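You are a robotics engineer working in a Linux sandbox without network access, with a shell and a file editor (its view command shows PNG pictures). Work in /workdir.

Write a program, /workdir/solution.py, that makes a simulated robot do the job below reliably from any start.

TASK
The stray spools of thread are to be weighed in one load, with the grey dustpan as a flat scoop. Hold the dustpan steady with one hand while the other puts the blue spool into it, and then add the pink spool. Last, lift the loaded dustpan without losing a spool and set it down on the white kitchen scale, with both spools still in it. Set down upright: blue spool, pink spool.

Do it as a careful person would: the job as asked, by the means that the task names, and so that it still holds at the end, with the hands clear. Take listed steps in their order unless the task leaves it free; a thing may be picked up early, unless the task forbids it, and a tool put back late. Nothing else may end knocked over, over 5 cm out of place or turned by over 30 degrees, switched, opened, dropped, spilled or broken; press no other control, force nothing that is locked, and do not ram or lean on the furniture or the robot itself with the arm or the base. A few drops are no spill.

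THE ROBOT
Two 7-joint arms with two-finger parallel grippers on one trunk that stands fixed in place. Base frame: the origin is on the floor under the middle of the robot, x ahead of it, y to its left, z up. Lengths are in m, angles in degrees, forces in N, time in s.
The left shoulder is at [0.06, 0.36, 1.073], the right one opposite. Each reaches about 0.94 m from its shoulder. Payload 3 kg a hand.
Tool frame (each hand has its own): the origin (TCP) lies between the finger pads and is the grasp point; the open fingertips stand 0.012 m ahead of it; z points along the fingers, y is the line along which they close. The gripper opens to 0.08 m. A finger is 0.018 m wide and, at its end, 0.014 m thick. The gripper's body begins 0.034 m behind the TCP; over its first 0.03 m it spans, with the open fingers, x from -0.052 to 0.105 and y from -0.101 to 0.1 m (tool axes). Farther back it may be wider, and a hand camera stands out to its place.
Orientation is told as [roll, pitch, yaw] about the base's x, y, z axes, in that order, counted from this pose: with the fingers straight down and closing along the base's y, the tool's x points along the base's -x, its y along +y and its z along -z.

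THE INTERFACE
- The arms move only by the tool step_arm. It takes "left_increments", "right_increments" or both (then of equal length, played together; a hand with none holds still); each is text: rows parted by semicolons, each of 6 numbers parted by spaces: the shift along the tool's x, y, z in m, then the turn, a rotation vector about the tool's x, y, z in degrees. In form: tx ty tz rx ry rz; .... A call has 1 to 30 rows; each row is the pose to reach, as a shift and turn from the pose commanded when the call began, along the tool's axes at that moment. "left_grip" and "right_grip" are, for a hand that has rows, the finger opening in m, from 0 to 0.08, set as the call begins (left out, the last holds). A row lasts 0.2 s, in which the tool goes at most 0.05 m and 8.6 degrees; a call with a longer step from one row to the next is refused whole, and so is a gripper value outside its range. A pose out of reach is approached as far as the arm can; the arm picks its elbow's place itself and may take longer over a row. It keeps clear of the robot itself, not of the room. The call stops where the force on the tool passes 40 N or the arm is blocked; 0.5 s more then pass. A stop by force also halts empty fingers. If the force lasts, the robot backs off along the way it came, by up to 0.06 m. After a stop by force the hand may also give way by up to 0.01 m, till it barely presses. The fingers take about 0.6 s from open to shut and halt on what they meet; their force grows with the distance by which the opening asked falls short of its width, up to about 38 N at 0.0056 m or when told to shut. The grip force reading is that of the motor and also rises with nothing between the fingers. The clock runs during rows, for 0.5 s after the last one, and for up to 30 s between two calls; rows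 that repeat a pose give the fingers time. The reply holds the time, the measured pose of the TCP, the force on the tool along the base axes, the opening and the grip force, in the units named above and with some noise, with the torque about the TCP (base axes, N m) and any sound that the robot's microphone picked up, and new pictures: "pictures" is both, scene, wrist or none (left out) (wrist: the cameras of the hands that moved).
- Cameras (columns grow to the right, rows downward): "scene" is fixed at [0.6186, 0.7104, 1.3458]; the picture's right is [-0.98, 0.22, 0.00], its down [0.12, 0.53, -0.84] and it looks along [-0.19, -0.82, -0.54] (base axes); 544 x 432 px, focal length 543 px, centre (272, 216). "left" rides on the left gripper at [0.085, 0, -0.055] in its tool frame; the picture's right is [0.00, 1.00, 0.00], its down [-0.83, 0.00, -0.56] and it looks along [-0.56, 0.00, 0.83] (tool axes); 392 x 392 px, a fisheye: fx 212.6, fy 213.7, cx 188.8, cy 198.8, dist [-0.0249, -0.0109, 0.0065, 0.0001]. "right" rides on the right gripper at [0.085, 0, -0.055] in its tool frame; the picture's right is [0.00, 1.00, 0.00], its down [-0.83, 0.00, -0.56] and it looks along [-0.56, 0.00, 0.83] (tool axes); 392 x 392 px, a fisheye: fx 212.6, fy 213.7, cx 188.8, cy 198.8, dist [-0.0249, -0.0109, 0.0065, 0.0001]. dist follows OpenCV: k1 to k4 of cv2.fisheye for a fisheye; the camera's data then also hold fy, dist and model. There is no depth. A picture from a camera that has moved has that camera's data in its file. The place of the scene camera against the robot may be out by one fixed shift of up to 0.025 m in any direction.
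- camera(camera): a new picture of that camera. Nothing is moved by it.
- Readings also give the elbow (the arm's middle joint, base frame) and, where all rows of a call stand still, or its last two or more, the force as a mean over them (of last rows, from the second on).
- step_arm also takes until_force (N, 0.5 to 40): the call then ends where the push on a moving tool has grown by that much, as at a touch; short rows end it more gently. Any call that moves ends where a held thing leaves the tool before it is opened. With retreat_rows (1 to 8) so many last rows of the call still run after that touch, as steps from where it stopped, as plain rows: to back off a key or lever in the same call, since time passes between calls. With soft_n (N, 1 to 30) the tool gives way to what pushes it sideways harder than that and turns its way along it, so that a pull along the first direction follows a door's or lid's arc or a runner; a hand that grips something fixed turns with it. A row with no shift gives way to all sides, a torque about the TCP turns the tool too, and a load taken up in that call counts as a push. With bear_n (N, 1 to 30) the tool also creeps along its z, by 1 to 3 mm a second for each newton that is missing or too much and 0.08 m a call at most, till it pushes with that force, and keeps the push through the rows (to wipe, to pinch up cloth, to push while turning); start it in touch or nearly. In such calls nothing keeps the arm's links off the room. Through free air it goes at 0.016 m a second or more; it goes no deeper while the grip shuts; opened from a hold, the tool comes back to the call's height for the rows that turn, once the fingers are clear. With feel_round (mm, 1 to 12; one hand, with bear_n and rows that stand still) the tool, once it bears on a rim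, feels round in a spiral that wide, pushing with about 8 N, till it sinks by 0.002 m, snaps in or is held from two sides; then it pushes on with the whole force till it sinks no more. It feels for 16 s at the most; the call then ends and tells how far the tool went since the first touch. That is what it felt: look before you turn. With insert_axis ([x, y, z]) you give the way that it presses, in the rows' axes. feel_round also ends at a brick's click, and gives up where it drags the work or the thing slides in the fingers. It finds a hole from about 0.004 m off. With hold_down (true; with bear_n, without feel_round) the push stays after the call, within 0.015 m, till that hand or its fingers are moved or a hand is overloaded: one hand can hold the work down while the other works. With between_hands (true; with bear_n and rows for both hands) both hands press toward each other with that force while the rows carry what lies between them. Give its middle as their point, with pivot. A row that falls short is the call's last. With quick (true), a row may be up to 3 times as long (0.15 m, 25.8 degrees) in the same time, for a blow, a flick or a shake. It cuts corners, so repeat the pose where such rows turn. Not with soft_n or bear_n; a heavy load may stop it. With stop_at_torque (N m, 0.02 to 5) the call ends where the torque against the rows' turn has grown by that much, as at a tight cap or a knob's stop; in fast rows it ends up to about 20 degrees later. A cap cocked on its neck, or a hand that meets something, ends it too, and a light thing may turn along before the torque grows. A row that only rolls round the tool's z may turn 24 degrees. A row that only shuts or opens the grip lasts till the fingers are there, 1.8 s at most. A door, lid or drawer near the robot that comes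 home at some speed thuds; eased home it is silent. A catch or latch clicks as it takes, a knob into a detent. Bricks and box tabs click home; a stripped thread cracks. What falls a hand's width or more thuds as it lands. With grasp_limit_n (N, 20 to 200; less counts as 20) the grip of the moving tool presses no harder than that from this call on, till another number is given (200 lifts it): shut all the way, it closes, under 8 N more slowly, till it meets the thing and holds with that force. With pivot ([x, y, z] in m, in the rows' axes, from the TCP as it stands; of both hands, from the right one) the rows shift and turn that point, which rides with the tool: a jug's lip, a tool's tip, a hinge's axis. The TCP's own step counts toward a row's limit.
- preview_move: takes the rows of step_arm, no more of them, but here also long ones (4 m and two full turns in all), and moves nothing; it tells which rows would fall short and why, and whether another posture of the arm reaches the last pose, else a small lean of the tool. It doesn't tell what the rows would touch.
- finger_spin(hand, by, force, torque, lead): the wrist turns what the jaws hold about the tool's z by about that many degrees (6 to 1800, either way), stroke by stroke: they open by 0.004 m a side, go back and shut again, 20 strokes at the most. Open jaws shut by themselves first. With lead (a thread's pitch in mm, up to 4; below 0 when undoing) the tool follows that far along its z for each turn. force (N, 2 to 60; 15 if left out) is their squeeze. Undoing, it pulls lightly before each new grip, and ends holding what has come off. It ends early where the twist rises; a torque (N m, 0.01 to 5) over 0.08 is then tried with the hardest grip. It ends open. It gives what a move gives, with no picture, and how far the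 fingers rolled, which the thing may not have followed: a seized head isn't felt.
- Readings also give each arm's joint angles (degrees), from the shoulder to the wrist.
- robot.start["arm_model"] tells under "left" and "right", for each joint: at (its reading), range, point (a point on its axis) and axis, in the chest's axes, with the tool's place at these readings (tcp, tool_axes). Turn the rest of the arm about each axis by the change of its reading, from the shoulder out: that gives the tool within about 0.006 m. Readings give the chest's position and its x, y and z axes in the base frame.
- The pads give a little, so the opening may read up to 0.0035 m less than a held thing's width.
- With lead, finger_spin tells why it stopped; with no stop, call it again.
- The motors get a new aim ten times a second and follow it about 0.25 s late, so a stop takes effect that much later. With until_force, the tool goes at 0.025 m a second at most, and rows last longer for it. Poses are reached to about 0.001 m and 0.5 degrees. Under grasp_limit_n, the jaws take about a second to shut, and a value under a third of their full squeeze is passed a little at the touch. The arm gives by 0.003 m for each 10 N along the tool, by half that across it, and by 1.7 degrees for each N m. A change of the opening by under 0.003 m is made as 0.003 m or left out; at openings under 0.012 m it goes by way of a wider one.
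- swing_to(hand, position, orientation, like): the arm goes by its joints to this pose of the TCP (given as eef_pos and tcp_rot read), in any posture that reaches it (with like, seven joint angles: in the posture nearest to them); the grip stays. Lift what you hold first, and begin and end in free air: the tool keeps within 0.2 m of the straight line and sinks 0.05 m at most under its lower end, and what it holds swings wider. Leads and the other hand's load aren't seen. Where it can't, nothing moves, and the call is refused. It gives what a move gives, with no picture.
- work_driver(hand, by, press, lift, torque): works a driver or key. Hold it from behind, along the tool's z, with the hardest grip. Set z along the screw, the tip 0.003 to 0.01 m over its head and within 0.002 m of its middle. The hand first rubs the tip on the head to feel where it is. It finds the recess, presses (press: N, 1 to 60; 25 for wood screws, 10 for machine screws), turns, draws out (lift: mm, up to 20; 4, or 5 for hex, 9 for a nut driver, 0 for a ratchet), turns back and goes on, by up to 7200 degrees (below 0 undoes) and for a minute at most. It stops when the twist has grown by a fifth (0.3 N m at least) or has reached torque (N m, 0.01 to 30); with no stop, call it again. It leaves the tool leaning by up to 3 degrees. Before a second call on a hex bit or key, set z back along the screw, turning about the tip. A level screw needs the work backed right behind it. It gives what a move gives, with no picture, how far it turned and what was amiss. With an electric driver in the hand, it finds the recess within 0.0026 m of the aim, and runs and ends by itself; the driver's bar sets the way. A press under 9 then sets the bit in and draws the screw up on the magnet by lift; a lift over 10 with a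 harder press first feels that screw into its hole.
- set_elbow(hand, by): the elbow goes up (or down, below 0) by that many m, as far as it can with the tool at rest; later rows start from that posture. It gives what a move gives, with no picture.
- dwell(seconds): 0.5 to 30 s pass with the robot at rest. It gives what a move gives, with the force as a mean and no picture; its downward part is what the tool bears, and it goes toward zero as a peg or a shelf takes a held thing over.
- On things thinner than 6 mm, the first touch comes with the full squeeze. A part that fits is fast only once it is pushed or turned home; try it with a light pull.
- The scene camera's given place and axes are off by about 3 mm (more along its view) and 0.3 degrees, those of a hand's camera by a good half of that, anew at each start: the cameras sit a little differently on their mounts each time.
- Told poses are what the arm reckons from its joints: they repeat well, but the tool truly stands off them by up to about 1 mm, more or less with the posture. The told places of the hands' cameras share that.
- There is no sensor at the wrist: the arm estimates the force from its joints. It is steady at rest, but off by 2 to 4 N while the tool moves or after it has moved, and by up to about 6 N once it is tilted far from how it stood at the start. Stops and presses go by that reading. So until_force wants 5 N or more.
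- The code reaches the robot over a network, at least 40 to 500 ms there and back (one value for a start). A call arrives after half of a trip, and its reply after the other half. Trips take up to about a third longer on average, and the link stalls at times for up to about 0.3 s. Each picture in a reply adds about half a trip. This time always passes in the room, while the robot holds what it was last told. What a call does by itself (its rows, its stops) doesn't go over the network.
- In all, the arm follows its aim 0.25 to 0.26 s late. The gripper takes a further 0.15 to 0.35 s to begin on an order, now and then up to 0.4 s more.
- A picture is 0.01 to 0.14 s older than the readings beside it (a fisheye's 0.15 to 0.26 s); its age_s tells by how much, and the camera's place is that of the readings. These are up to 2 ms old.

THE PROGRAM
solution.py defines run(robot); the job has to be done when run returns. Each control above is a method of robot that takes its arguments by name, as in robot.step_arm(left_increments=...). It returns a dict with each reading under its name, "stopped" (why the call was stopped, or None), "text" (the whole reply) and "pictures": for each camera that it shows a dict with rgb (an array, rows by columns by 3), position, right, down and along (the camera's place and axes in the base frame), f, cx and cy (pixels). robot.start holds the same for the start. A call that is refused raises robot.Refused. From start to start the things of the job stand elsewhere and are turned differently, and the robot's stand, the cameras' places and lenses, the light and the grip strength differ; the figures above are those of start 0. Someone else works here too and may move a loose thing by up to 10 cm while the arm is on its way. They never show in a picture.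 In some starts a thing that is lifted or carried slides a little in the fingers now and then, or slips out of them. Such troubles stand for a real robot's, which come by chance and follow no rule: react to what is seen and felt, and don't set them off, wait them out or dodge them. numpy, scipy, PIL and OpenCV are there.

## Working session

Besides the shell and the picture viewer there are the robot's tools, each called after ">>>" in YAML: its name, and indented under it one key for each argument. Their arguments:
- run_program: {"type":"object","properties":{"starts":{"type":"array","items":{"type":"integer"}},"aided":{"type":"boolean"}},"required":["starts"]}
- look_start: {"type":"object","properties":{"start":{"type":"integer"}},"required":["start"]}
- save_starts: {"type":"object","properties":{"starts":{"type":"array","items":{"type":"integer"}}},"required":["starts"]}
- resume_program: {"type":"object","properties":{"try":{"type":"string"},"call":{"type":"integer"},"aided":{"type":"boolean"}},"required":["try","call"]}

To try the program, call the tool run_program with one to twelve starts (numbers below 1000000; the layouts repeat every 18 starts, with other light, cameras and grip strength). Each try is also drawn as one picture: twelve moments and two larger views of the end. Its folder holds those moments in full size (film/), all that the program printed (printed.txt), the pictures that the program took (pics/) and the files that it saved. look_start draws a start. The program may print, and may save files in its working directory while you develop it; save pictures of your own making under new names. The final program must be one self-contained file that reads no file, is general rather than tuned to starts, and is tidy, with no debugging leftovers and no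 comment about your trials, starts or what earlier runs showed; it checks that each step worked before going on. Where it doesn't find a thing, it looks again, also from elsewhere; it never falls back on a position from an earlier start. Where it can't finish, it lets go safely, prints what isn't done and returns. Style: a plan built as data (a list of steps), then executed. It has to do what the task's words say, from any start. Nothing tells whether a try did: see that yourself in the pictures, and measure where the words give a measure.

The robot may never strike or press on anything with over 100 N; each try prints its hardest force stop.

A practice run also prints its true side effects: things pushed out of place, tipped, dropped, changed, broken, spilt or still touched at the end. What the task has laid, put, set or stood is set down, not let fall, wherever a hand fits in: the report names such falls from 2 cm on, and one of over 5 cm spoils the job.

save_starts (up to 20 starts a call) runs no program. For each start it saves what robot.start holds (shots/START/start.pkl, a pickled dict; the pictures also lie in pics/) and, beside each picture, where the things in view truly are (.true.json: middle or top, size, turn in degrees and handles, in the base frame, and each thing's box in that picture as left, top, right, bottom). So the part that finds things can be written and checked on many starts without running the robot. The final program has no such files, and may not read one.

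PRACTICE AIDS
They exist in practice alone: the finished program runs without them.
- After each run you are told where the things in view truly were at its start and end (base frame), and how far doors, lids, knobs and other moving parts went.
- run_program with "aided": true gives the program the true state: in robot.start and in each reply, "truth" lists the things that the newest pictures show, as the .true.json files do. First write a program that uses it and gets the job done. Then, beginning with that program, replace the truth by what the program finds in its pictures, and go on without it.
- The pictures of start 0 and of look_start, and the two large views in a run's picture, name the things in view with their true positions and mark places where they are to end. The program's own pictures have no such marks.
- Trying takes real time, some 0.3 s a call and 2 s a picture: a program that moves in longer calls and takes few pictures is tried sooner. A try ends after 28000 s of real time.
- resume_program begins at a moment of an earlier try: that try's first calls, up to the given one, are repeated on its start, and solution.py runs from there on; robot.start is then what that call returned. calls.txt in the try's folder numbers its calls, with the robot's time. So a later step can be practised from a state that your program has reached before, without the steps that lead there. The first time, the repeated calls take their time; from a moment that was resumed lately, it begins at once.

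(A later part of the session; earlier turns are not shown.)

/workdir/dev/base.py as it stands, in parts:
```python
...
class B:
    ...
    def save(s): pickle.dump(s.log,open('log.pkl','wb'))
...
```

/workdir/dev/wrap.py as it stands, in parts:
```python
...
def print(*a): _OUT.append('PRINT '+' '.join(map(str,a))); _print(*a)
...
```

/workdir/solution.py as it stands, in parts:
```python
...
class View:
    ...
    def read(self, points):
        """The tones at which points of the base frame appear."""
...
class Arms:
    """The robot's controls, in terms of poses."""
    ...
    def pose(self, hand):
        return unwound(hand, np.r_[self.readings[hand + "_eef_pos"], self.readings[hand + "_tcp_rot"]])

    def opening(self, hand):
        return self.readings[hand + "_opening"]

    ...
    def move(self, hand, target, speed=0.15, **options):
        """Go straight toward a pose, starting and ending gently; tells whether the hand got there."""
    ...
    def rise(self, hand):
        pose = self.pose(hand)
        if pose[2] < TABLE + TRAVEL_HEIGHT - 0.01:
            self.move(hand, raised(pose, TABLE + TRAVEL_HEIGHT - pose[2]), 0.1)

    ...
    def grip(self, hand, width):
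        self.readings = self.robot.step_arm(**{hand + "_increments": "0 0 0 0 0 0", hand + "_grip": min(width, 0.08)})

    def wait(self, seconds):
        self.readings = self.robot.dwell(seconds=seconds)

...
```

View /workdir/runs/026_start72/film.png

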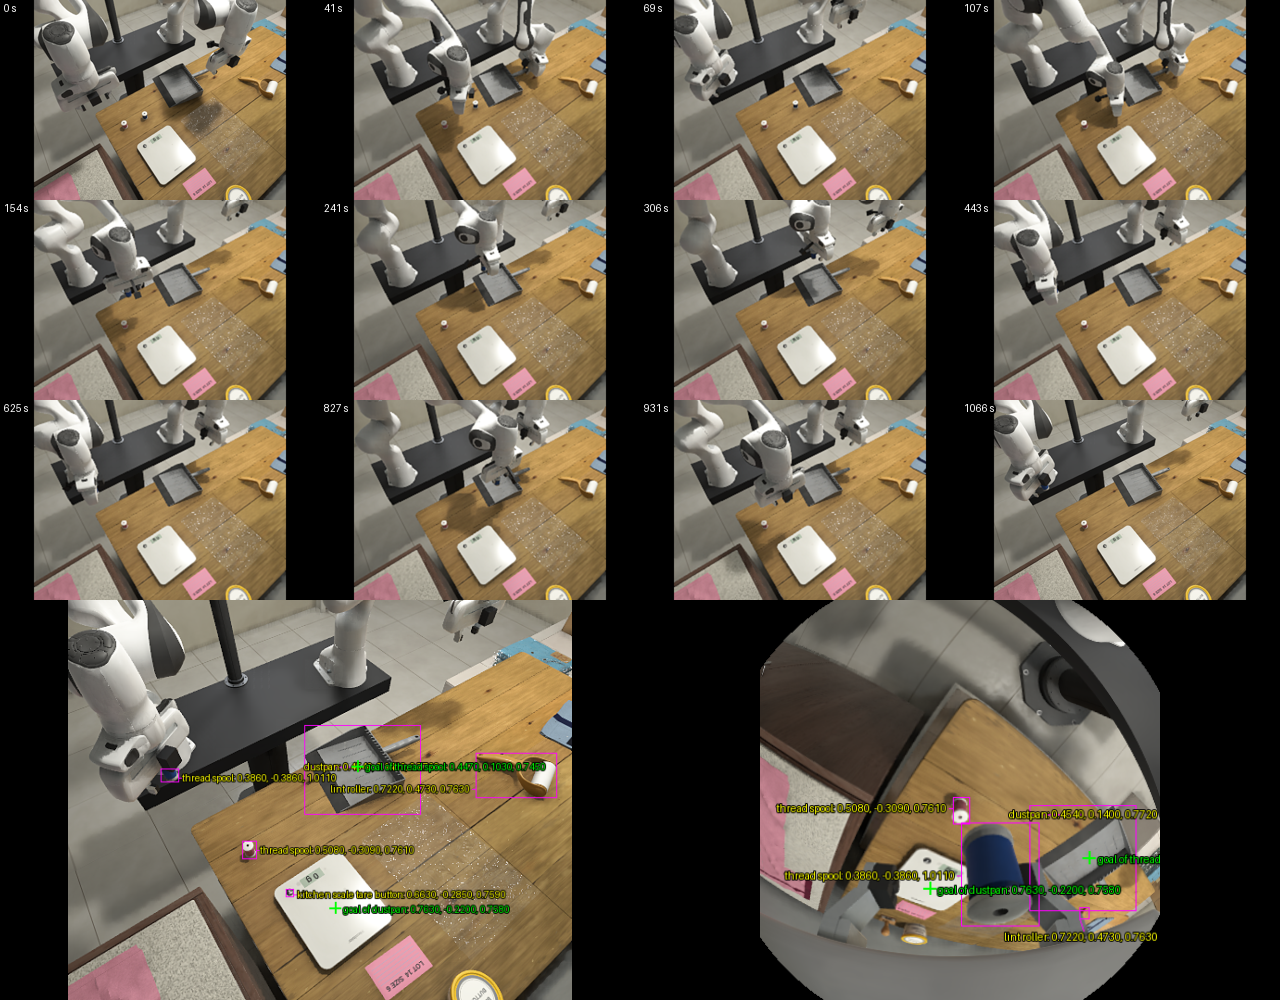

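```bash
cd /workdir; sed -n 60,85p runs/026_start72/calls.txt; cat runs/026_start72/printed.txt | head; ls runs/026_start72/pics/*.png | sed -n 14,32p; cat dev/mont.py; cat runs/026_start72/pics/070_right.json
```

```text
60 103.1 s camera
61 106.7 s step_arm
62 108.5 s step_arm
63 110.5 s step_arm
64 114.1 s step_arm
65 116.4 s step_arm
66 117.8 s step_arm
67 120.8 s step_arm
68 122.3 s swing_to
69 122.6 s camera
70 124.9 s step_arm
71 127.4 s swing_to
72 128.8 s step_arm
73 131.7 s step_arm
74 133.0 s step_arm
75 136.3 s swing_to
76 138.3 s swing_to
77 138.6 s camera
78 141.4 s swing_to
79 141.7 s camera
80 145.1 s swing_to
81 147.4 s swing_to
82 147.7 s camera
83 153.5 s swing_to
84 153.9 s camera
85 160.0 s swing_to
Trouble: the right hand lost sight of what it was going for.
Trouble: the blue spool isn't seen in the dustpan.
Trouble: not found: blue spool.
Trouble: not found: blue spool.
Trouble: not found: blue spool.
Trouble: not found: blue spool.
Trouble: not found: blue spool.
Trouble: not found: blue spool.
Trouble: not found: blue spool.
Trouble: not found: blue spool.
runs/026_start72/pics/033_right.png
runs/026_start72/pics/036_right.png
runs/026_start72/pics/038_right.png
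runs/026_start72/pics/050_left.png
runs/026_start72/pics/052_right.png
runs/026_start72/pics/056_left.png
runs/026_start72/pics/059_left.png
runs/026_start72/pics/061_left.png
runs/026_start72/pics/066_right.png
runs/026_start72/pics/070_right.png
runs/026_start72/pics/072_right.png
runs/026_start72/pics/075_right.png
runs/026_start72/pics/087_right.png
runs/026_start72/pics/097_left.png
runs/026_start72/pics/099_right.png
runs/026_start72/pics/103_right.png
runs/026_start72/pics/106_right.png
runs/026_start72/pics/108_right.png
runs/026_start72/pics/111_left.png
import sys
from PIL import Image, ImageDraw
def mont(files,out,cols=4,size=None):
    ims=[Image.open(f).convert('RGB') for f in files]
    if size: ims=[im.resize((size,int(size*im.height/im.width)),Image.LANCZOS) for im in ims]
    w=max(i.width for i in ims);h=max(i.height for i in ims)
    W=Image.new('RGB',(w*cols,h*((len(ims)+cols-1)//cols)))
    for k,(im,f) in enumerate(zip(ims,files)):
        ImageDraw.Draw(im).text((3,3),'/'.join(f.split('/')[-3::2]),fill=(255,255,0))
        W.paste(im,((k%cols)*w,(k//cols)*h))
    W.save(out)
if __name__=='__main__':
    mont(sys.argv[4:],sys.argv[1],int(sys.argv[2]),int(sys.argv[3]) or None)
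{"position": [0.4259, -0.2361, 0.9557], "right": [-0.8677, 0.4972, 0.0015], "down": [0.4117, 0.7165, 0.5631], "along": [0.2789, 0.4892, -0.8263], "f": 212.6, "cx": 188.8, "cy": 198.8, "fy": 213.7, "dist": [-0.0249, -0.0109, 0.0065, 0.0001], "model": "fisheye", "age_s": 0.233}
```

```bash
cd /workdir; P=runs/026_start72/pics; python dev/mont.py tmp/a.png 3 480 $P/022_right.png $P/025_right.png $P/027_right.png $P/031_right.png $P/033_right.png $P/036_right.png $P/038_right.png $P/072_right.png $P/087_right.png; python - <<'E'
from PIL import Image
im=Image.open('/workdir/runs/026_start72/pics/087_right.png').crop((70,190,330,392)).resize((1040,808),Image.LANCZOS); im.save('/workdir/tmp/b.png')
E
```

```text
(no output)
```

View /workdir/tmp/a.png

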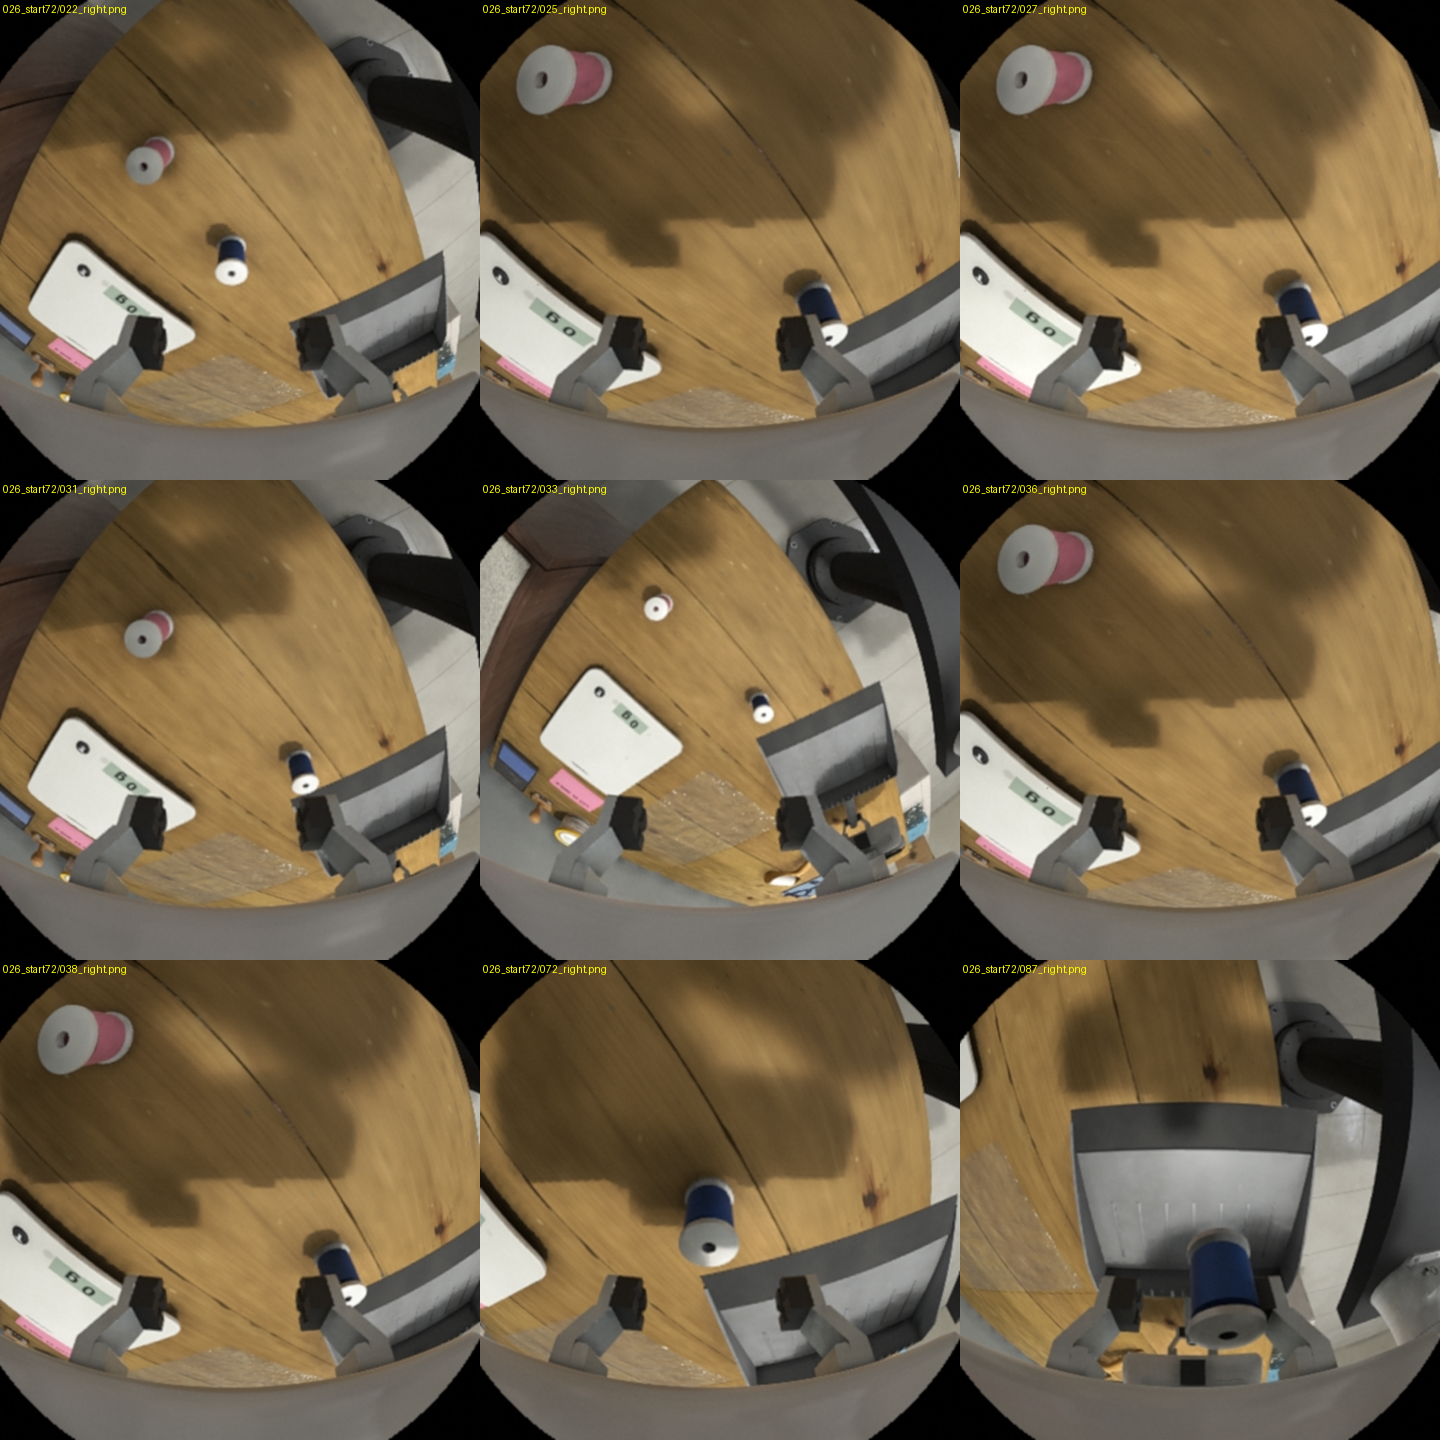

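View /workdir/tmp/b.png

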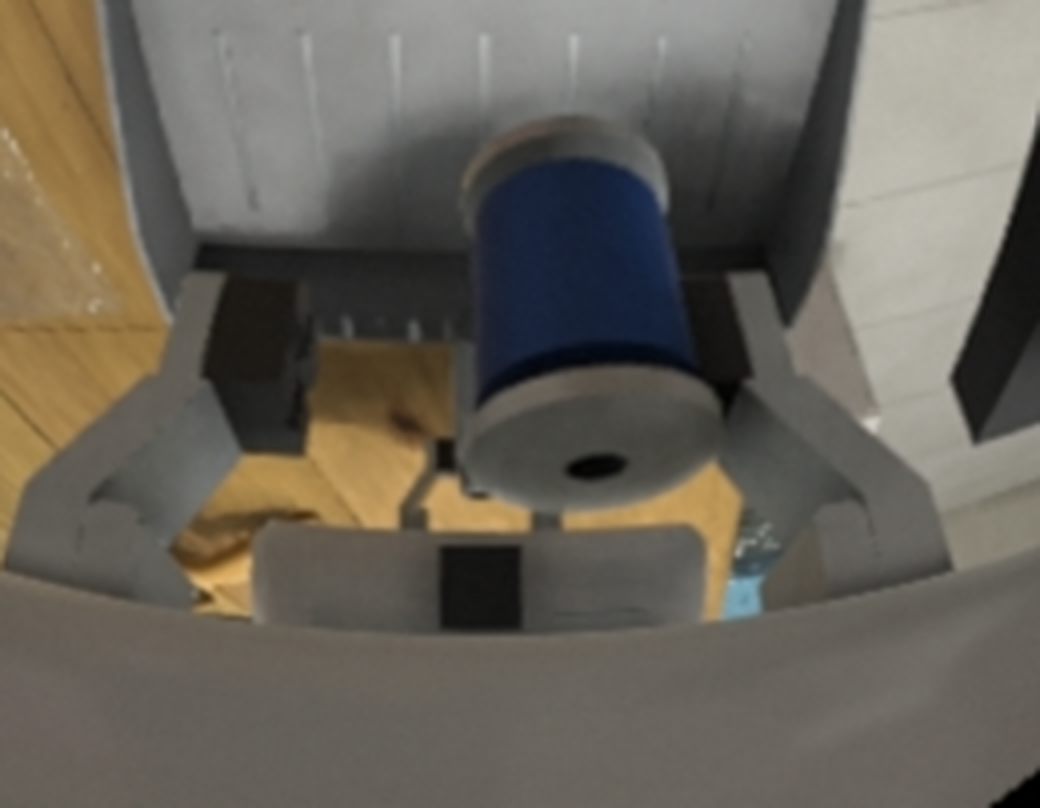

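```bash
cd /workdir; cat > dev/probe.py <<'E'
def run(robot):
    s=robot.start
    for h in ('right',):
        print(s['time'],s[h+'_eef_pos'],s[h+'_tcp_rot'],s[h+'_opening'],s[h+'_ft_force'],s[h+'_finger_force'],s.get('stopped'))
    r=robot.camera(camera='right')
    tr=r.get('truth'); tr=tr['things'] if isinstance(tr,dict) else tr
    for t in tr or []:
        if 'spool' in t['name']: print(t['centre'],t['tilt'])
E
cp dev/probe.py solution.py
```

```text
(no output)
```

>>> resume_program:
  try: "026_start72"
  call: 64
  aided: true

```text
start 72: the program ran to its end; ended at 115 s after 1 calls; force stops 0; side effects: thread blue is still touched; dustpan is still touched; picture: runs/027_start72/film.png
truly, at the start (base frame, m): dustpan middle [0.461, 0.139, 0.772], turned -101.0 degrees; thread spool middle [0.522, -0.195, 0.761], turned -81.0 degrees; dustpan top [0.454, 0.102, 0.745], turned -101.0 degrees; thread spool middle [0.508, -0.309, 0.761], turned -24.0 degrees; kitchen scale pan top [0.763, -0.22, 0.758], turned -90.0 degrees; flat poly bag middle [0.822, 0.08, 0.742], its own corners [[0.636, 0.204, 0.744], [0.645, -0.055, 0.747], [1.018, -0.043, 0.74], [1.009, 0.217, 0.741]], 100% lying open; kitchen scale tare button middle [0.663, -0.285, 0.759], slid to -0.0 (shut 0.0, open 0.002); lint roller middle [0.722, 0.473, 0.763], turned -69.0 degrees; kitchen scale middle [0.745, -0.22, 0.749], turned -90.0 degrees
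truly, at the end (base frame, m): dustpan middle [0.454, 0.14, 0.772], turned -101.0 degrees; thread spool middle [0.482, 0.066, 0.789], turned -68.0 degrees; dustpan top [0.447, 0.103, 0.745], turned -101.0 degrees; thread spool middle [0.508, -0.309, 0.761], turned -24.0 degrees; kitchen scale pan top [0.763, -0.22, 0.758], turned -90.0 degrees; lint roller middle [0.722, 0.473, 0.763], turned -69.0 degrees; flat poly bag middle [0.822, 0.08, 0.742], its own corners [[0.636, 0.204, 0.744], [0.645, -0.055, 0.747], [1.018, -0.043, 0.74], [1.009, 0.217, 0.741]], 100% lying open; sticky roll middle [0.802, 0.503, 0.763], turned to -0.0 degrees (shut 0.0, open 360.0); kitchen scale middle [0.745, -0.22, 0.749], turned -90.0 degrees; kitchen scale tare button middle [0.663, -0.285, 0.759], slid to -0.0 (shut 0.0, open 0.002)
truly, parts that move: kitchen scale tare button slides from 0 (shut) to 2 (open) mm: -0 at the start, -0 to -0 on the way, -0 at the end; sticky roll turns from 0 (shut) to 360 (open) degrees: -0 at the start, -0 to -0 on the way, -0 at the end
114.1 [0.4816, 0.0694, 0.7984] [-0.4, -0.3, 78.9] 0.0168 [0.5, -1.0, 2.0] 26.0 None
[0.482, 0.066, 0.789] 1
[0.508, -0.309, 0.761] 0
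```

>>> resume_program:
  try: "026_start72"
  call: 65
  aided: true

```text
start 72: the program ran to its end; ended at 117 s after 1 calls; force stops 0; side effects: thread blue is still touched; dustpan is still touched; picture: runs/028_start72/film.png
truly, at the start (base frame, m): dustpan middle [0.461, 0.139, 0.772], turned -101.0 degrees; thread spool middle [0.522, -0.195, 0.761], turned -81.0 degrees; dustpan top [0.454, 0.102, 0.745], turned -101.0 degrees; thread spool middle [0.508, -0.309, 0.761], turned -24.0 degrees; kitchen scale pan top [0.763, -0.22, 0.758], turned -90.0 degrees; flat poly bag middle [0.822, 0.08, 0.742], its own corners [[0.636, 0.204, 0.744], [0.645, -0.055, 0.747], [1.018, -0.043, 0.74], [1.009, 0.217, 0.741]], 100% lying open; kitchen scale tare button middle [0.663, -0.285, 0.759], slid to -0.0 (shut 0.0, open 0.002); lint roller middle [0.722, 0.473, 0.763], turned -69.0 degrees; kitchen scale middle [0.745, -0.22, 0.749], turned -90.0 degrees
truly, at the end (base frame, m): dustpan middle [0.454, 0.14, 0.772], turned -101.0 degrees; thread spool middle [0.482, 0.066, 0.766], turned -67.0 degrees; dustpan top [0.447, 0.103, 0.745], turned -101.0 degrees; thread spool middle [0.508, -0.309, 0.761], turned -24.0 degrees; kitchen scale pan top [0.763, -0.22, 0.758], turned -90.0 degrees; lint roller middle [0.722, 0.473, 0.763], turned -69.0 degrees; flat poly bag middle [0.822, 0.08, 0.742], its own corners [[0.636, 0.204, 0.744], [0.645, -0.055, 0.747], [1.018, -0.043, 0.74], [1.009, 0.217, 0.741]], 100% lying open; sticky roll middle [0.802, 0.503, 0.763], turned to -0.0 degrees (shut 0.0, open 360.0); kitchen scale middle [0.745, -0.22, 0.749], turned -90.0 degrees; kitchen scale tare button middle [0.663, -0.285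, 0.759], slid to -0.0 (shut 0.0, open 0.002)
truly, parts that move: kitchen scale tare button slides from 0 (shut) to 2 (open) mm: -0 at the start, -0 to -0 on the way, -0 at the end; sticky roll turns from 0 (shut) to 360 (open) degrees: -0 at the start, -0 to -0 on the way, -0 at the end
116.8 [0.4823, 0.0699, 0.7686] [-0.1, 0.0, 78.9] 0.0168 [0.3, -1.1, 4.1] 26.0 None
[0.482, 0.066, 0.766] 0
[0.508, -0.309, 0.761] 0
```

>>> resume_program:
  try: "026_start72"
  call: 66
  aided: true

```text
start 72: the program ran to its end; ended at 119 s after 1 calls; force stops 0; side effects: dustpan is still touched; picture: runs/029_start72/film.png
truly, at the start (base frame, m): dustpan middle [0.461, 0.139, 0.772], turned -101.0 degrees; thread spool middle [0.522, -0.195, 0.761], turned -81.0 degrees; dustpan top [0.454, 0.102, 0.745], turned -101.0 degrees; thread spool middle [0.508, -0.309, 0.761], turned -24.0 degrees; kitchen scale pan top [0.763, -0.22, 0.758], turned -90.0 degrees; flat poly bag middle [0.822, 0.08, 0.742], its own corners [[0.636, 0.204, 0.744], [0.645, -0.055, 0.747], [1.018, -0.043, 0.74], [1.009, 0.217, 0.741]], 100% lying open; kitchen scale tare button middle [0.663, -0.285, 0.759], slid to -0.0 (shut 0.0, open 0.002); lint roller middle [0.722, 0.473, 0.763], turned -69.0 degrees; kitchen scale middle [0.745, -0.22, 0.749], turned -90.0 degrees
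truly, at the end (base frame, m): dustpan middle [0.454, 0.14, 0.772], turned -101.0 degrees; thread spool middle [0.483, 0.066, 0.765], turned -67.0 degrees; dustpan top [0.447, 0.103, 0.745], turned -101.0 degrees; thread spool middle [0.508, -0.309, 0.761], turned -24.0 degrees; kitchen scale pan top [0.763, -0.22, 0.758], turned -90.0 degrees; lint roller middle [0.722, 0.473, 0.763], turned -69.0 degrees; flat poly bag middle [0.822, 0.08, 0.742], its own corners [[0.636, 0.204, 0.744], [0.645, -0.055, 0.747], [1.018, -0.043, 0.74], [1.009, 0.217, 0.741]], 100% lying open; sticky roll middle [0.802, 0.503, 0.763], turned to -0.0 degrees (shut 0.0, open 360.0); kitchen scale middle [0.745, -0.22, 0.749], turned -90.0 degrees; kitchen scale tare button middle [0.663, -0.285, 0.759], slid to -0.0 (shut 0.0, open 0.002)
truly, parts that move: kitchen scale tare button slides from 0 (shut) to 2 (open) mm: -0 at the start, -0 to -0 on the way, -0 at the end; sticky roll turns from 0 (shut) to 360 (open) degrees: -0 at the start, -0 to -0 on the way, -0 at the end
118.2 [0.4824, 0.0699, 0.7674] [0.1, 0.4, 78.9] 0.0417 [0.1, -0.7, 1.6] 0.0 None
[0.483, 0.066, 0.765] 0
[0.508, -0.309, 0.761] 0
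```

>>> resume_program:
  try: "026_start72"
  call: 67
  aided: true

```text
start 72: the program ran to its end; ended at 122 s after 1 calls; force stops 0; side effects: dustpan is still touched; picture: runs/030_start72/film.png
truly, at the start (base frame, m): dustpan middle [0.461, 0.139, 0.772], turned -101.0 degrees; thread spool middle [0.522, -0.195, 0.761], turned -81.0 degrees; dustpan top [0.454, 0.102, 0.745], turned -101.0 degrees; thread spool middle [0.508, -0.309, 0.761], turned -24.0 degrees; kitchen scale pan top [0.763, -0.22, 0.758], turned -90.0 degrees; flat poly bag middle [0.822, 0.08, 0.742], its own corners [[0.636, 0.204, 0.744], [0.645, -0.055, 0.747], [1.018, -0.043, 0.74], [1.009, 0.217, 0.741]], 100% lying open; kitchen scale tare button middle [0.663, -0.285, 0.759], slid to -0.0 (shut 0.0, open 0.002); lint roller middle [0.722, 0.473, 0.763], turned -69.0 degrees; kitchen scale middle [0.745, -0.22, 0.749], turned -90.0 degrees
truly, at the end (base frame, m): dustpan middle [0.454, 0.14, 0.772], turned -101.0 degrees; thread spool middle [0.483, 0.066, 0.765], turned -67.0 degrees; dustpan top [0.447, 0.103, 0.745], turned -101.0 degrees; thread spool middle [0.508, -0.309, 0.761], turned -24.0 degrees; kitchen scale pan top [0.763, -0.22, 0.758], turned -90.0 degrees; lint roller middle [0.722, 0.473, 0.763], turned -69.0 degrees; flat poly bag middle [0.822, 0.08, 0.742], its own corners [[0.636, 0.204, 0.744], [0.645, -0.055, 0.747], [1.018, -0.043, 0.74], [1.009, 0.217, 0.741]], 100% lying open; sticky roll middle [0.802, 0.503, 0.763], turned to -0.0 degrees (shut 0.0, open 360.0); kitchen scale middle [0.745, -0.22, 0.749], turned -90.0 degrees; kitchen scale tare button middle [0.663, -0.285, 0.759], slid to -0.0 (shut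 0.0, open 0.002)
truly, parts that move: kitchen scale tare button slides from 0 (shut) to 2 (open) mm: -0 at the start, -0 to -0 on the way, -0 at the end; sticky roll turns from 0 (shut) to 360 (open) degrees: -0 at the start, -0 to -0 on the way, -0 at the end
121.2 [0.4827, 0.0695, 0.8922] [0.1, 0.4, 78.9] 0.0417 [1.7, -0.4, -0.3] 0.0 None
[0.483, 0.066, 0.765] 0
[0.508, -0.309, 0.761] 0
```

```bash
cd /workdir; ls runs/027_start72/pics runs/028_start72/pics runs/029_start72/pics | tail -30; ls runs/026_start72/film; cat runs/029_start72/calls.txt | tail -8
```

```text
runs/027_start72/pics:
083_right.json
083_right.png

runs/028_start72/pics:
085_right.json
085_right.png

runs/029_start72/pics:
086_right.json
086_right.png
00_0s.png
01_41s.png
02_69s.png
03_107s.png
04_154s.png
05_241s.png
06_306s.png
07_443s.png
08_625s.png
09_827s.png
10_931s.png
11_1066s.png
60 103.1 s camera
61 106.7 s step_arm
62 108.5 s step_arm
63 110.5 s step_arm
64 114.3 s step_arm
65 116.8 s step_arm
66 118.2 s step_arm
67 118.5 s camera
```

```bash
cd /workdir; cp dev/final_v4.py solution.py; awk '{printf "%s:%s:%s ",$1,$2,substr($4,1,3)}' runs/026_start69/calls.txt | cut -c1-2600; echo; ls runs/026_start69/pics/*.png | xargs -n1 basename | tr '\n' ' ' | cut -c1-900
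```

```text
1:1.1:swi 2:1.2:cam 3:3.2:swi 4:3.3:cam 5:8.0:ste 6:11.3:swi 7:11.4:cam 8:14.4:ste 9:14.5:cam 10:16.1:dwe 11:16.2:cam 12:20.7:ste 13:21.9:ste 14:24.2:swi 15:24.3:cam 16:26.1:ste 17:28.5:swi 18:28.6:cam 19:30.0:swi 20:30.1:cam 21:33.4:ste 22:33.5:cam 23:34.7:dwe 24:34.8:cam 25:38.1:ste 26:39.7:ste 27:41.5:ste 28:47.1:ste 29:49.6:ste 30:50.8:ste 31:53.6:ste 32:55.1:swi 33:55.2:cam 34:57.4:ste 35:59.8:swi 36:59.9:cam 37:62.8:ste 38:62.9:cam 39:64.2:dwe 40:64.3:cam 41:67.7:ste 42:68.9:ste 43:70.7:ste 44:76.3:ste 45:78.5:ste 46:79.7:ste 47:82.5:ste 48:83.7:swi 49:83.7:cam 50:87.9:swi 51:88.0:cam 52:90.5:swi 53:91.7:ste 54:96.0:ste 55:98.0:ste 56:100.0:ste 57:100.0:cam 58:103.4:ste 59:103.5:cam 60:105.4:ste 61:106.6:ste 62:107.4:swi 63:109.7:ste 64:111.0:ste 65:113.3:swi 66:115.1:swi 67:115.2:cam 68:118.4:swi 69:118.5:cam 70:124.9:swi 71:127.2:swi 72:127.3:cam 73:134.8:swi 74:135.6:ste 75:136.4:swi 76:139.6:swi 77:139.7:cam 78:142.5:ste 79:142.6:cam 80:144.5:dwe 81:144.6:cam 82:146.6:ste 83:149.9:ste 84:151.8:ste 85:153.6:ste 86:155.0:ste 87:157.6:ste 88:159.0:ste 89:162.1:swi 90:162.9:ste 91:163.8:swi 92:165.5:swi 93:165.6:cam 94:168.1:swi 95:168.1:cam 96:173.7:swi 97:176.0:swi 98:176.1:cam 99:183.5:swi 100:184.3:ste 101:185.2:swi 102:188.3:swi 103:188.4:cam 104:191.2:ste 105:191.3:cam 106:193.2:dwe 107:193.3:cam 108:195.1:ste 109:198.4:ste 110:200.1:ste 111:201.9:ste 112:204.1:ste 113:206.7:ste 114:208.3:ste 115:211.1:swi 116:211.9:ste 117:212.7:swi 118:214.5:swi 119:214.6:cam 120:217.1:swi 121:217.2:cam 122:221.7:swi 123:224.0:swi 124:224.1:cam 125:230.9:swi 126:231.0:cam 127:238.7:swi 128:238.8:cam 129:246.4:swi 130:246.5:cam 131:255.5:swi 132:255.6:cam 133:267.6:swi 134:267.7:cam 135:278.3:swi 136:278.4:cam 137:289.6:swi 138:289.7:cam 139:304.0:swi 140:304.1:cam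 141:317.9:ste 142:320.4:swi 143:321.2:ste 144:322.7:swi 145:324.4:swi 146:324.5:cam 147:327.0:swi 148:327.1:cam 149:332.2:swi 150:334.5:swi 151:334.6:cam 152:342.4:swi 153:342.5:cam 154:350.5:swi 155:350.6:cam 156:358.0:swi 157:358.1:cam 158:367.3:swi 159:367.4:cam 160:379.8:swi 161:379.9:cam 162:390.9:swi 163:391.0:cam 164:401.8:swi 165:401.9:cam 166:415.2:swi 167:415.4:cam 168:428.9:ste 169:431.4:swi 170:432.2:ste 171:433.4:swi 172:435.2:swi 173:435.3:cam 174:437.7:swi 175:437.8:cam 176:442.9:swi 177:445.2:swi 178:445.3:cam 179:452.9:swi 180:453.0:cam 181:461.1:swi 182:461.2:cam 183:469.3:swi 184:469.4:cam 185:479.1:swi 186:479.1:cam 187:492.0:swi 188:492.1:cam 189:503.1:swi 190:503.2:cam 191:516.0:swi 192:516.1:cam 193:529.8:swi 194:529.9:cam 195:543.8:ste 196:547.1:swi 197:548.6:ste 198:550.0:

000_left.png 000_right.png 000_scene.png 002_left.png 004_right.png 008_left.png 011_left.png 013_left.png 018_right.png 022_right.png 024_right.png 027_right.png 029_right.png 041_right.png 045_right.png 047_right.png 049_right.png 061_right.png 064_right.png 071_left.png 074_left.png 083_left.png 086_right.png 090_right.png 096_right.png 099_right.png 101_right.png 115_left.png 117_right.png 121_right.png 127_right.png 129_right.png 131_right.png 145_left.png 148_right.png 151_right.png 154_right.png 156_right.png 159_left.png 161_right.png 164_right.png 166_left.png 169_left.png 171_right.png 178_left.png 180_right.png 183_right.png 186_right.png 188_right.png 190_left.png 193_right.png 195_right.png 198_left.png 200_left.png 203_right.png 209_left.png 212_right.png 215_right.png 217_right.png 220_right.png 222_left.png 224_right.png 227_right.png 229_left.png 231_left.png 234_right.p
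```

View /workdir/runs/026_start69/film.png

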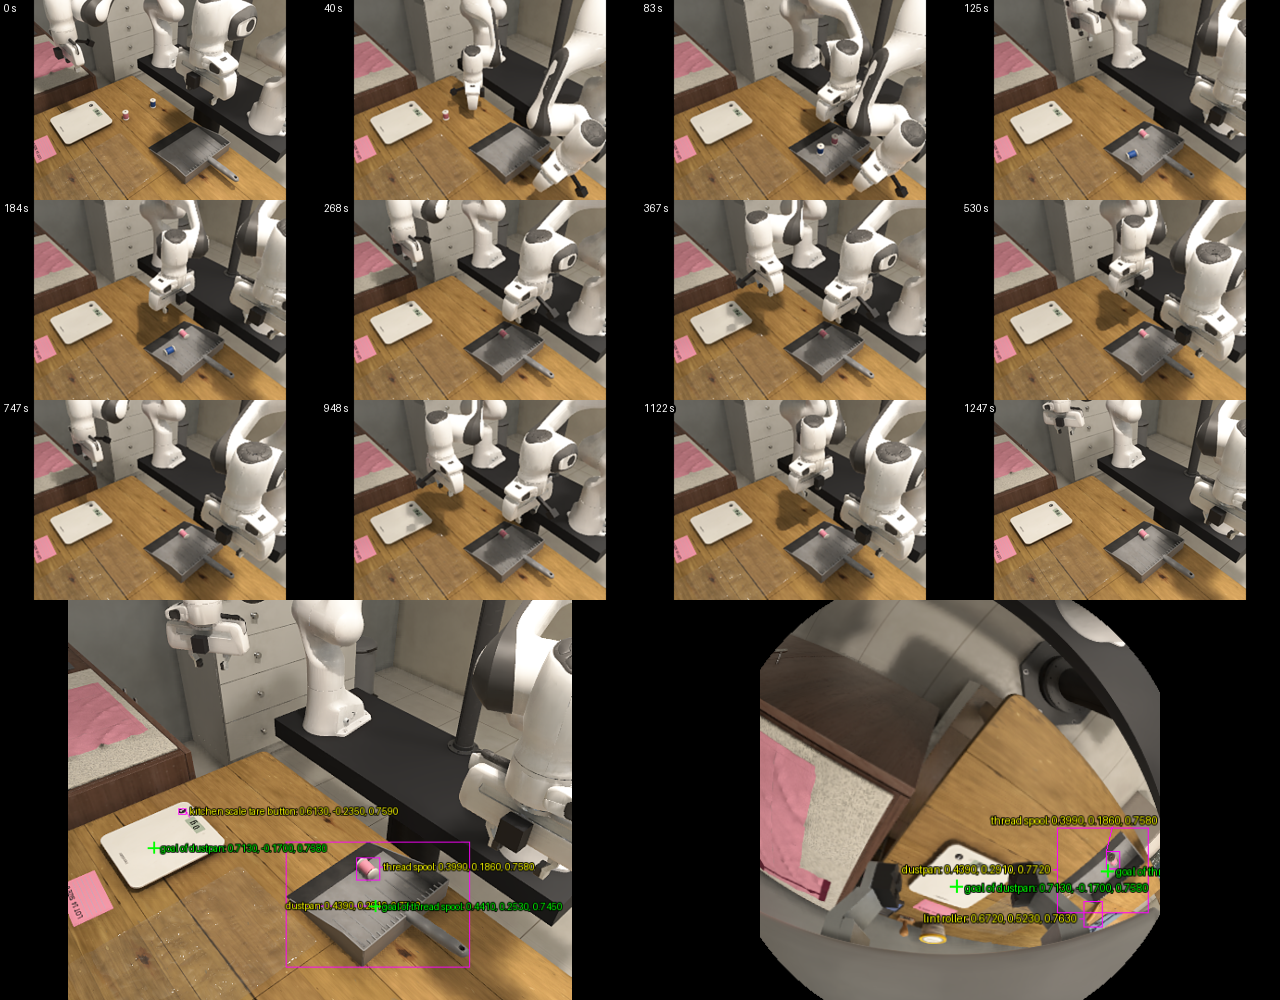

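```bash
cd /workdir; P=runs/026_start69/pics; python dev/mont.py tmp/a.png 4 380 $P/071_left.png $P/074_left.png $P/090_right.png $P/096_right.png $P/101_right.png $P/117_right.png $P/121_right.png $P/127_right.png $P/131_right.png $P/145_left.png $P/148_right.png $P/151_right.png; for f in 101 131; do cat $P/${f}_right.json; echo; done
```

```text
{"position": [0.4276, 0.2492, 0.8698], "right": [0.189, 0.9819, 0.0037], "down": [0.8123, -0.1584, 0.5614], "along": [0.5519, -0.1031, -0.8276], "f": 212.6, "cx": 188.8, "cy": 198.8, "fy": 213.7, "dist": [-0.0249, -0.0109, 0.0065, 0.0001], "model": "fisheye", "age_s": 0.183}
{"position": [0.4212, 0.2219, 0.8686], "right": [0.0938, 0.9956, 0.0023], "down": [0.8215, -0.0787, 0.5648], "along": [0.5625, -0.0511, -0.8252], "f": 212.6, "cx": 188.8, "cy": 198.8, "fy": 213.7, "dist": [-0.0249, -0.0109, 0.0065, 0.0001], "model": "fisheye", "age_s": 0.163}
```

View /workdir/tmp/a.png

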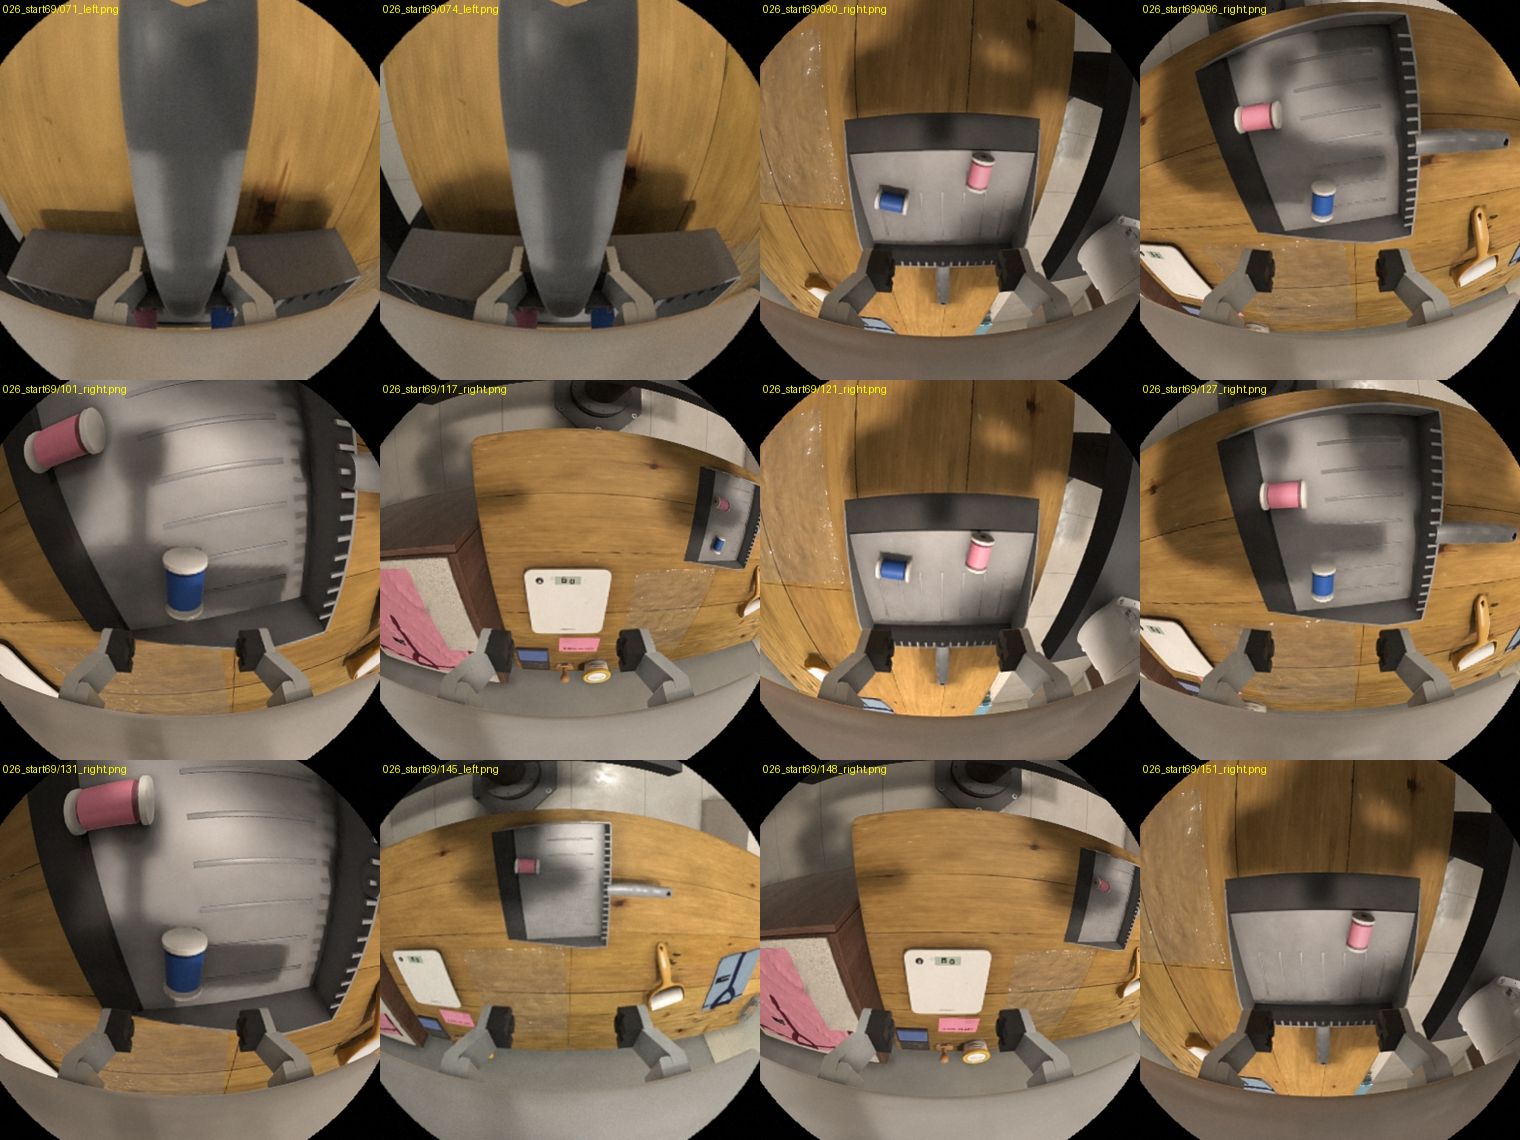

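```bash
cd /workdir; cat > dev/e7.py <<'E'


def _tell(robot, arms, tag):
    r=robot.camera(camera='right'); tr=r.get('truth'); tr=tr['things'] if isinstance(tr,dict) else tr
    print(tag, arms.pose('right')[:3].round(4), arms.opening('right'), arms.readings['right_ft_force'], [(t['centre'],t['tilt']) for t in tr if 'spool' in t['name']][:1])

def run(robot):
    arms=Arms(robot); p=arms.pose('right')
    p[2]=0.7750
    arms.move('right',p,0.035); _tell(robot,arms,'down')
    arms.grip('right',arms.opening('right')+0.025); _tell(robot,arms,'open')
    arms.rise('right'); _tell(robot,arms,'up')
E
cat dev/final_v4.py dev/e7.py > solution.py
```

```text
(no output)
```

>>> resume_program:
  try: "026_start72"
  call: 64
  aided: true

```text
start 72: the program ran to its end; ended at 122 s after 6 calls; force stops 0; side effects: dustpan is still touched; picture: runs/031_start72/film.png
truly, at the start (base frame, m): dustpan middle [0.461, 0.139, 0.772], turned -101.0 degrees; thread spool middle [0.522, -0.195, 0.761], turned -81.0 degrees; dustpan top [0.454, 0.102, 0.745], turned -101.0 degrees; thread spool middle [0.508, -0.309, 0.761], turned -24.0 degrees; kitchen scale pan top [0.763, -0.22, 0.758], turned -90.0 degrees; flat poly bag middle [0.822, 0.08, 0.742], its own corners [[0.636, 0.204, 0.744], [0.645, -0.055, 0.747], [1.018, -0.043, 0.74], [1.009, 0.217, 0.741]], 100% lying open; kitchen scale tare button middle [0.663, -0.285, 0.759], slid to -0.0 (shut 0.0, open 0.002); lint roller middle [0.722, 0.473, 0.763], turned -69.0 degrees; kitchen scale middle [0.745, -0.22, 0.749], turned -90.0 degrees
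truly, at the end (base frame, m): dustpan middle [0.454, 0.14, 0.772], turned -101.0 degrees; thread spool middle [0.483, 0.068, 0.765], turned -67.0 degrees; dustpan top [0.447, 0.103, 0.745], turned -101.0 degrees; thread spool middle [0.508, -0.309, 0.761], turned -24.0 degrees; kitchen scale pan top [0.763, -0.22, 0.758], turned -90.0 degrees; lint roller middle [0.722, 0.473, 0.763], turned -69.0 degrees; flat poly bag middle [0.822, 0.08, 0.742], its own corners [[0.636, 0.204, 0.744], [0.645, -0.055, 0.747], [1.018, -0.043, 0.74], [1.009, 0.217, 0.741]], 100% lying open; sticky roll middle [0.802, 0.503, 0.763], turned to -0.0 degrees (shut 0.0, open 360.0); kitchen scale middle [0.745, -0.22, 0.749], turned -90.0 degrees; kitchen scale tare button middle [0.663, -0.285, 0.759], slid to -0.0 (shut 0.0, open 0.002)
truly, parts that move: kitchen scale tare button slides from 0 (shut) to 2 (open) mm: -0 at the start, -0 to -0 on the way, -0 at the end; sticky roll turns from 0 (shut) to 360 (open) degrees: -0 at the start, -0 to -0 on the way, -0 at the end
down [0.4817 0.0698 0.7753] 0.0168 [-0.4, -0.2, 0.7] [([0.482, 0.066, 0.772], 0)]
open [0.4817 0.0697 0.7754] 0.0417 [-0.5, -0.1, 0.9] [([0.483, 0.068, 0.765], 0)]
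up [0.4817 0.0699 0.9001] 0.0417 [-0.2, -0.1, 0.3] [([0.483, 0.068, 0.765], 0)]
```

```bash
cd /workdir; python - <<'E'
import re
s=open('dev/e7.py').read()
s=s.replace("    p[2]=0.7750\n","    _tell(robot,arms,'start'); arms.wait(1.0); _tell(robot,arms,'waited')\n    p[2]=0.7745\n")
open('dev/e7.py','w').write(s)
E
cat dev/final_v4.py dev/e7.py > solution.py
```

```text
(no output)
```

>>> resume_program:
  try: "026_start72"
  call: 64
  aided: true

```text
start 72: the program ran to its end; ended at 125 s after 9 calls; force stops 0; side effects: dustpan is still touched; picture: runs/032_start72/film.png
truly, at the start (base frame, m): dustpan middle [0.461, 0.139, 0.772], turned -101.0 degrees; thread spool middle [0.522, -0.195, 0.761], turned -81.0 degrees; dustpan top [0.454, 0.102, 0.745], turned -101.0 degrees; thread spool middle [0.508, -0.309, 0.761], turned -24.0 degrees; kitchen scale pan top [0.763, -0.22, 0.758], turned -90.0 degrees; flat poly bag middle [0.822, 0.08, 0.742], its own corners [[0.636, 0.204, 0.744], [0.645, -0.055, 0.747], [1.018, -0.043, 0.74], [1.009, 0.217, 0.741]], 100% lying open; kitchen scale tare button middle [0.663, -0.285, 0.759], slid to -0.0 (shut 0.0, open 0.002); lint roller middle [0.722, 0.473, 0.763], turned -69.0 degrees; kitchen scale middle [0.745, -0.22, 0.749], turned -90.0 degrees
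truly, at the end (base frame, m): dustpan middle [0.454, 0.14, 0.772], turned -101.0 degrees; thread spool middle [0.484, 0.067, 0.765], turned -67.0 degrees; dustpan top [0.447, 0.103, 0.745], turned -101.0 degrees; thread spool middle [0.508, -0.309, 0.761], turned -24.0 degrees; kitchen scale pan top [0.763, -0.22, 0.758], turned -90.0 degrees; lint roller middle [0.722, 0.473, 0.763], turned -69.0 degrees; flat poly bag middle [0.822, 0.08, 0.742], its own corners [[0.636, 0.204, 0.744], [0.645, -0.055, 0.747], [1.018, -0.043, 0.74], [1.009, 0.217, 0.741]], 100% lying open; sticky roll middle [0.802, 0.503, 0.763], turned to -0.0 degrees (shut 0.0, open 360.0); kitchen scale middle [0.745, -0.22, 0.749], turned -90.0 degrees; kitchen scale tare button middle [0.663, -0.285, 0.759], slid to -0.0 (shut 0.0, open 0.002)
truly, parts that move: kitchen scale tare button slides from 0 (shut) to 2 (open) mm: -0 at the start, -0 to -0 on the way, -0 at the end; sticky roll turns from 0 (shut) to 360 (open) degrees: -0 at the start, -0 to -0 on the way, -0 at the end
start [0.4818 0.0693 0.7983] 0.0168 [0.7, -0.8, 0.5] [([0.482, 0.066, 0.795], 0)]
waited [0.4818 0.0694 0.7983] 0.0168 [0.7, -0.9, 0.2] [([0.482, 0.066, 0.795], 0)]
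down [0.4819 0.0698 0.7748] 0.0168 [0.6, 0.6, 1.5] [([0.482, 0.066, 0.772], 0)]
open [0.482  0.0697 0.7747] 0.0417 [0.1, 0.9, 1.0] [([0.484, 0.067, 0.765], 0)]
up [0.4818 0.0691 0.8995] 0.0417 [0.7, 0.7, -0.7] [([0.484, 0.067, 0.765], 0)]
```

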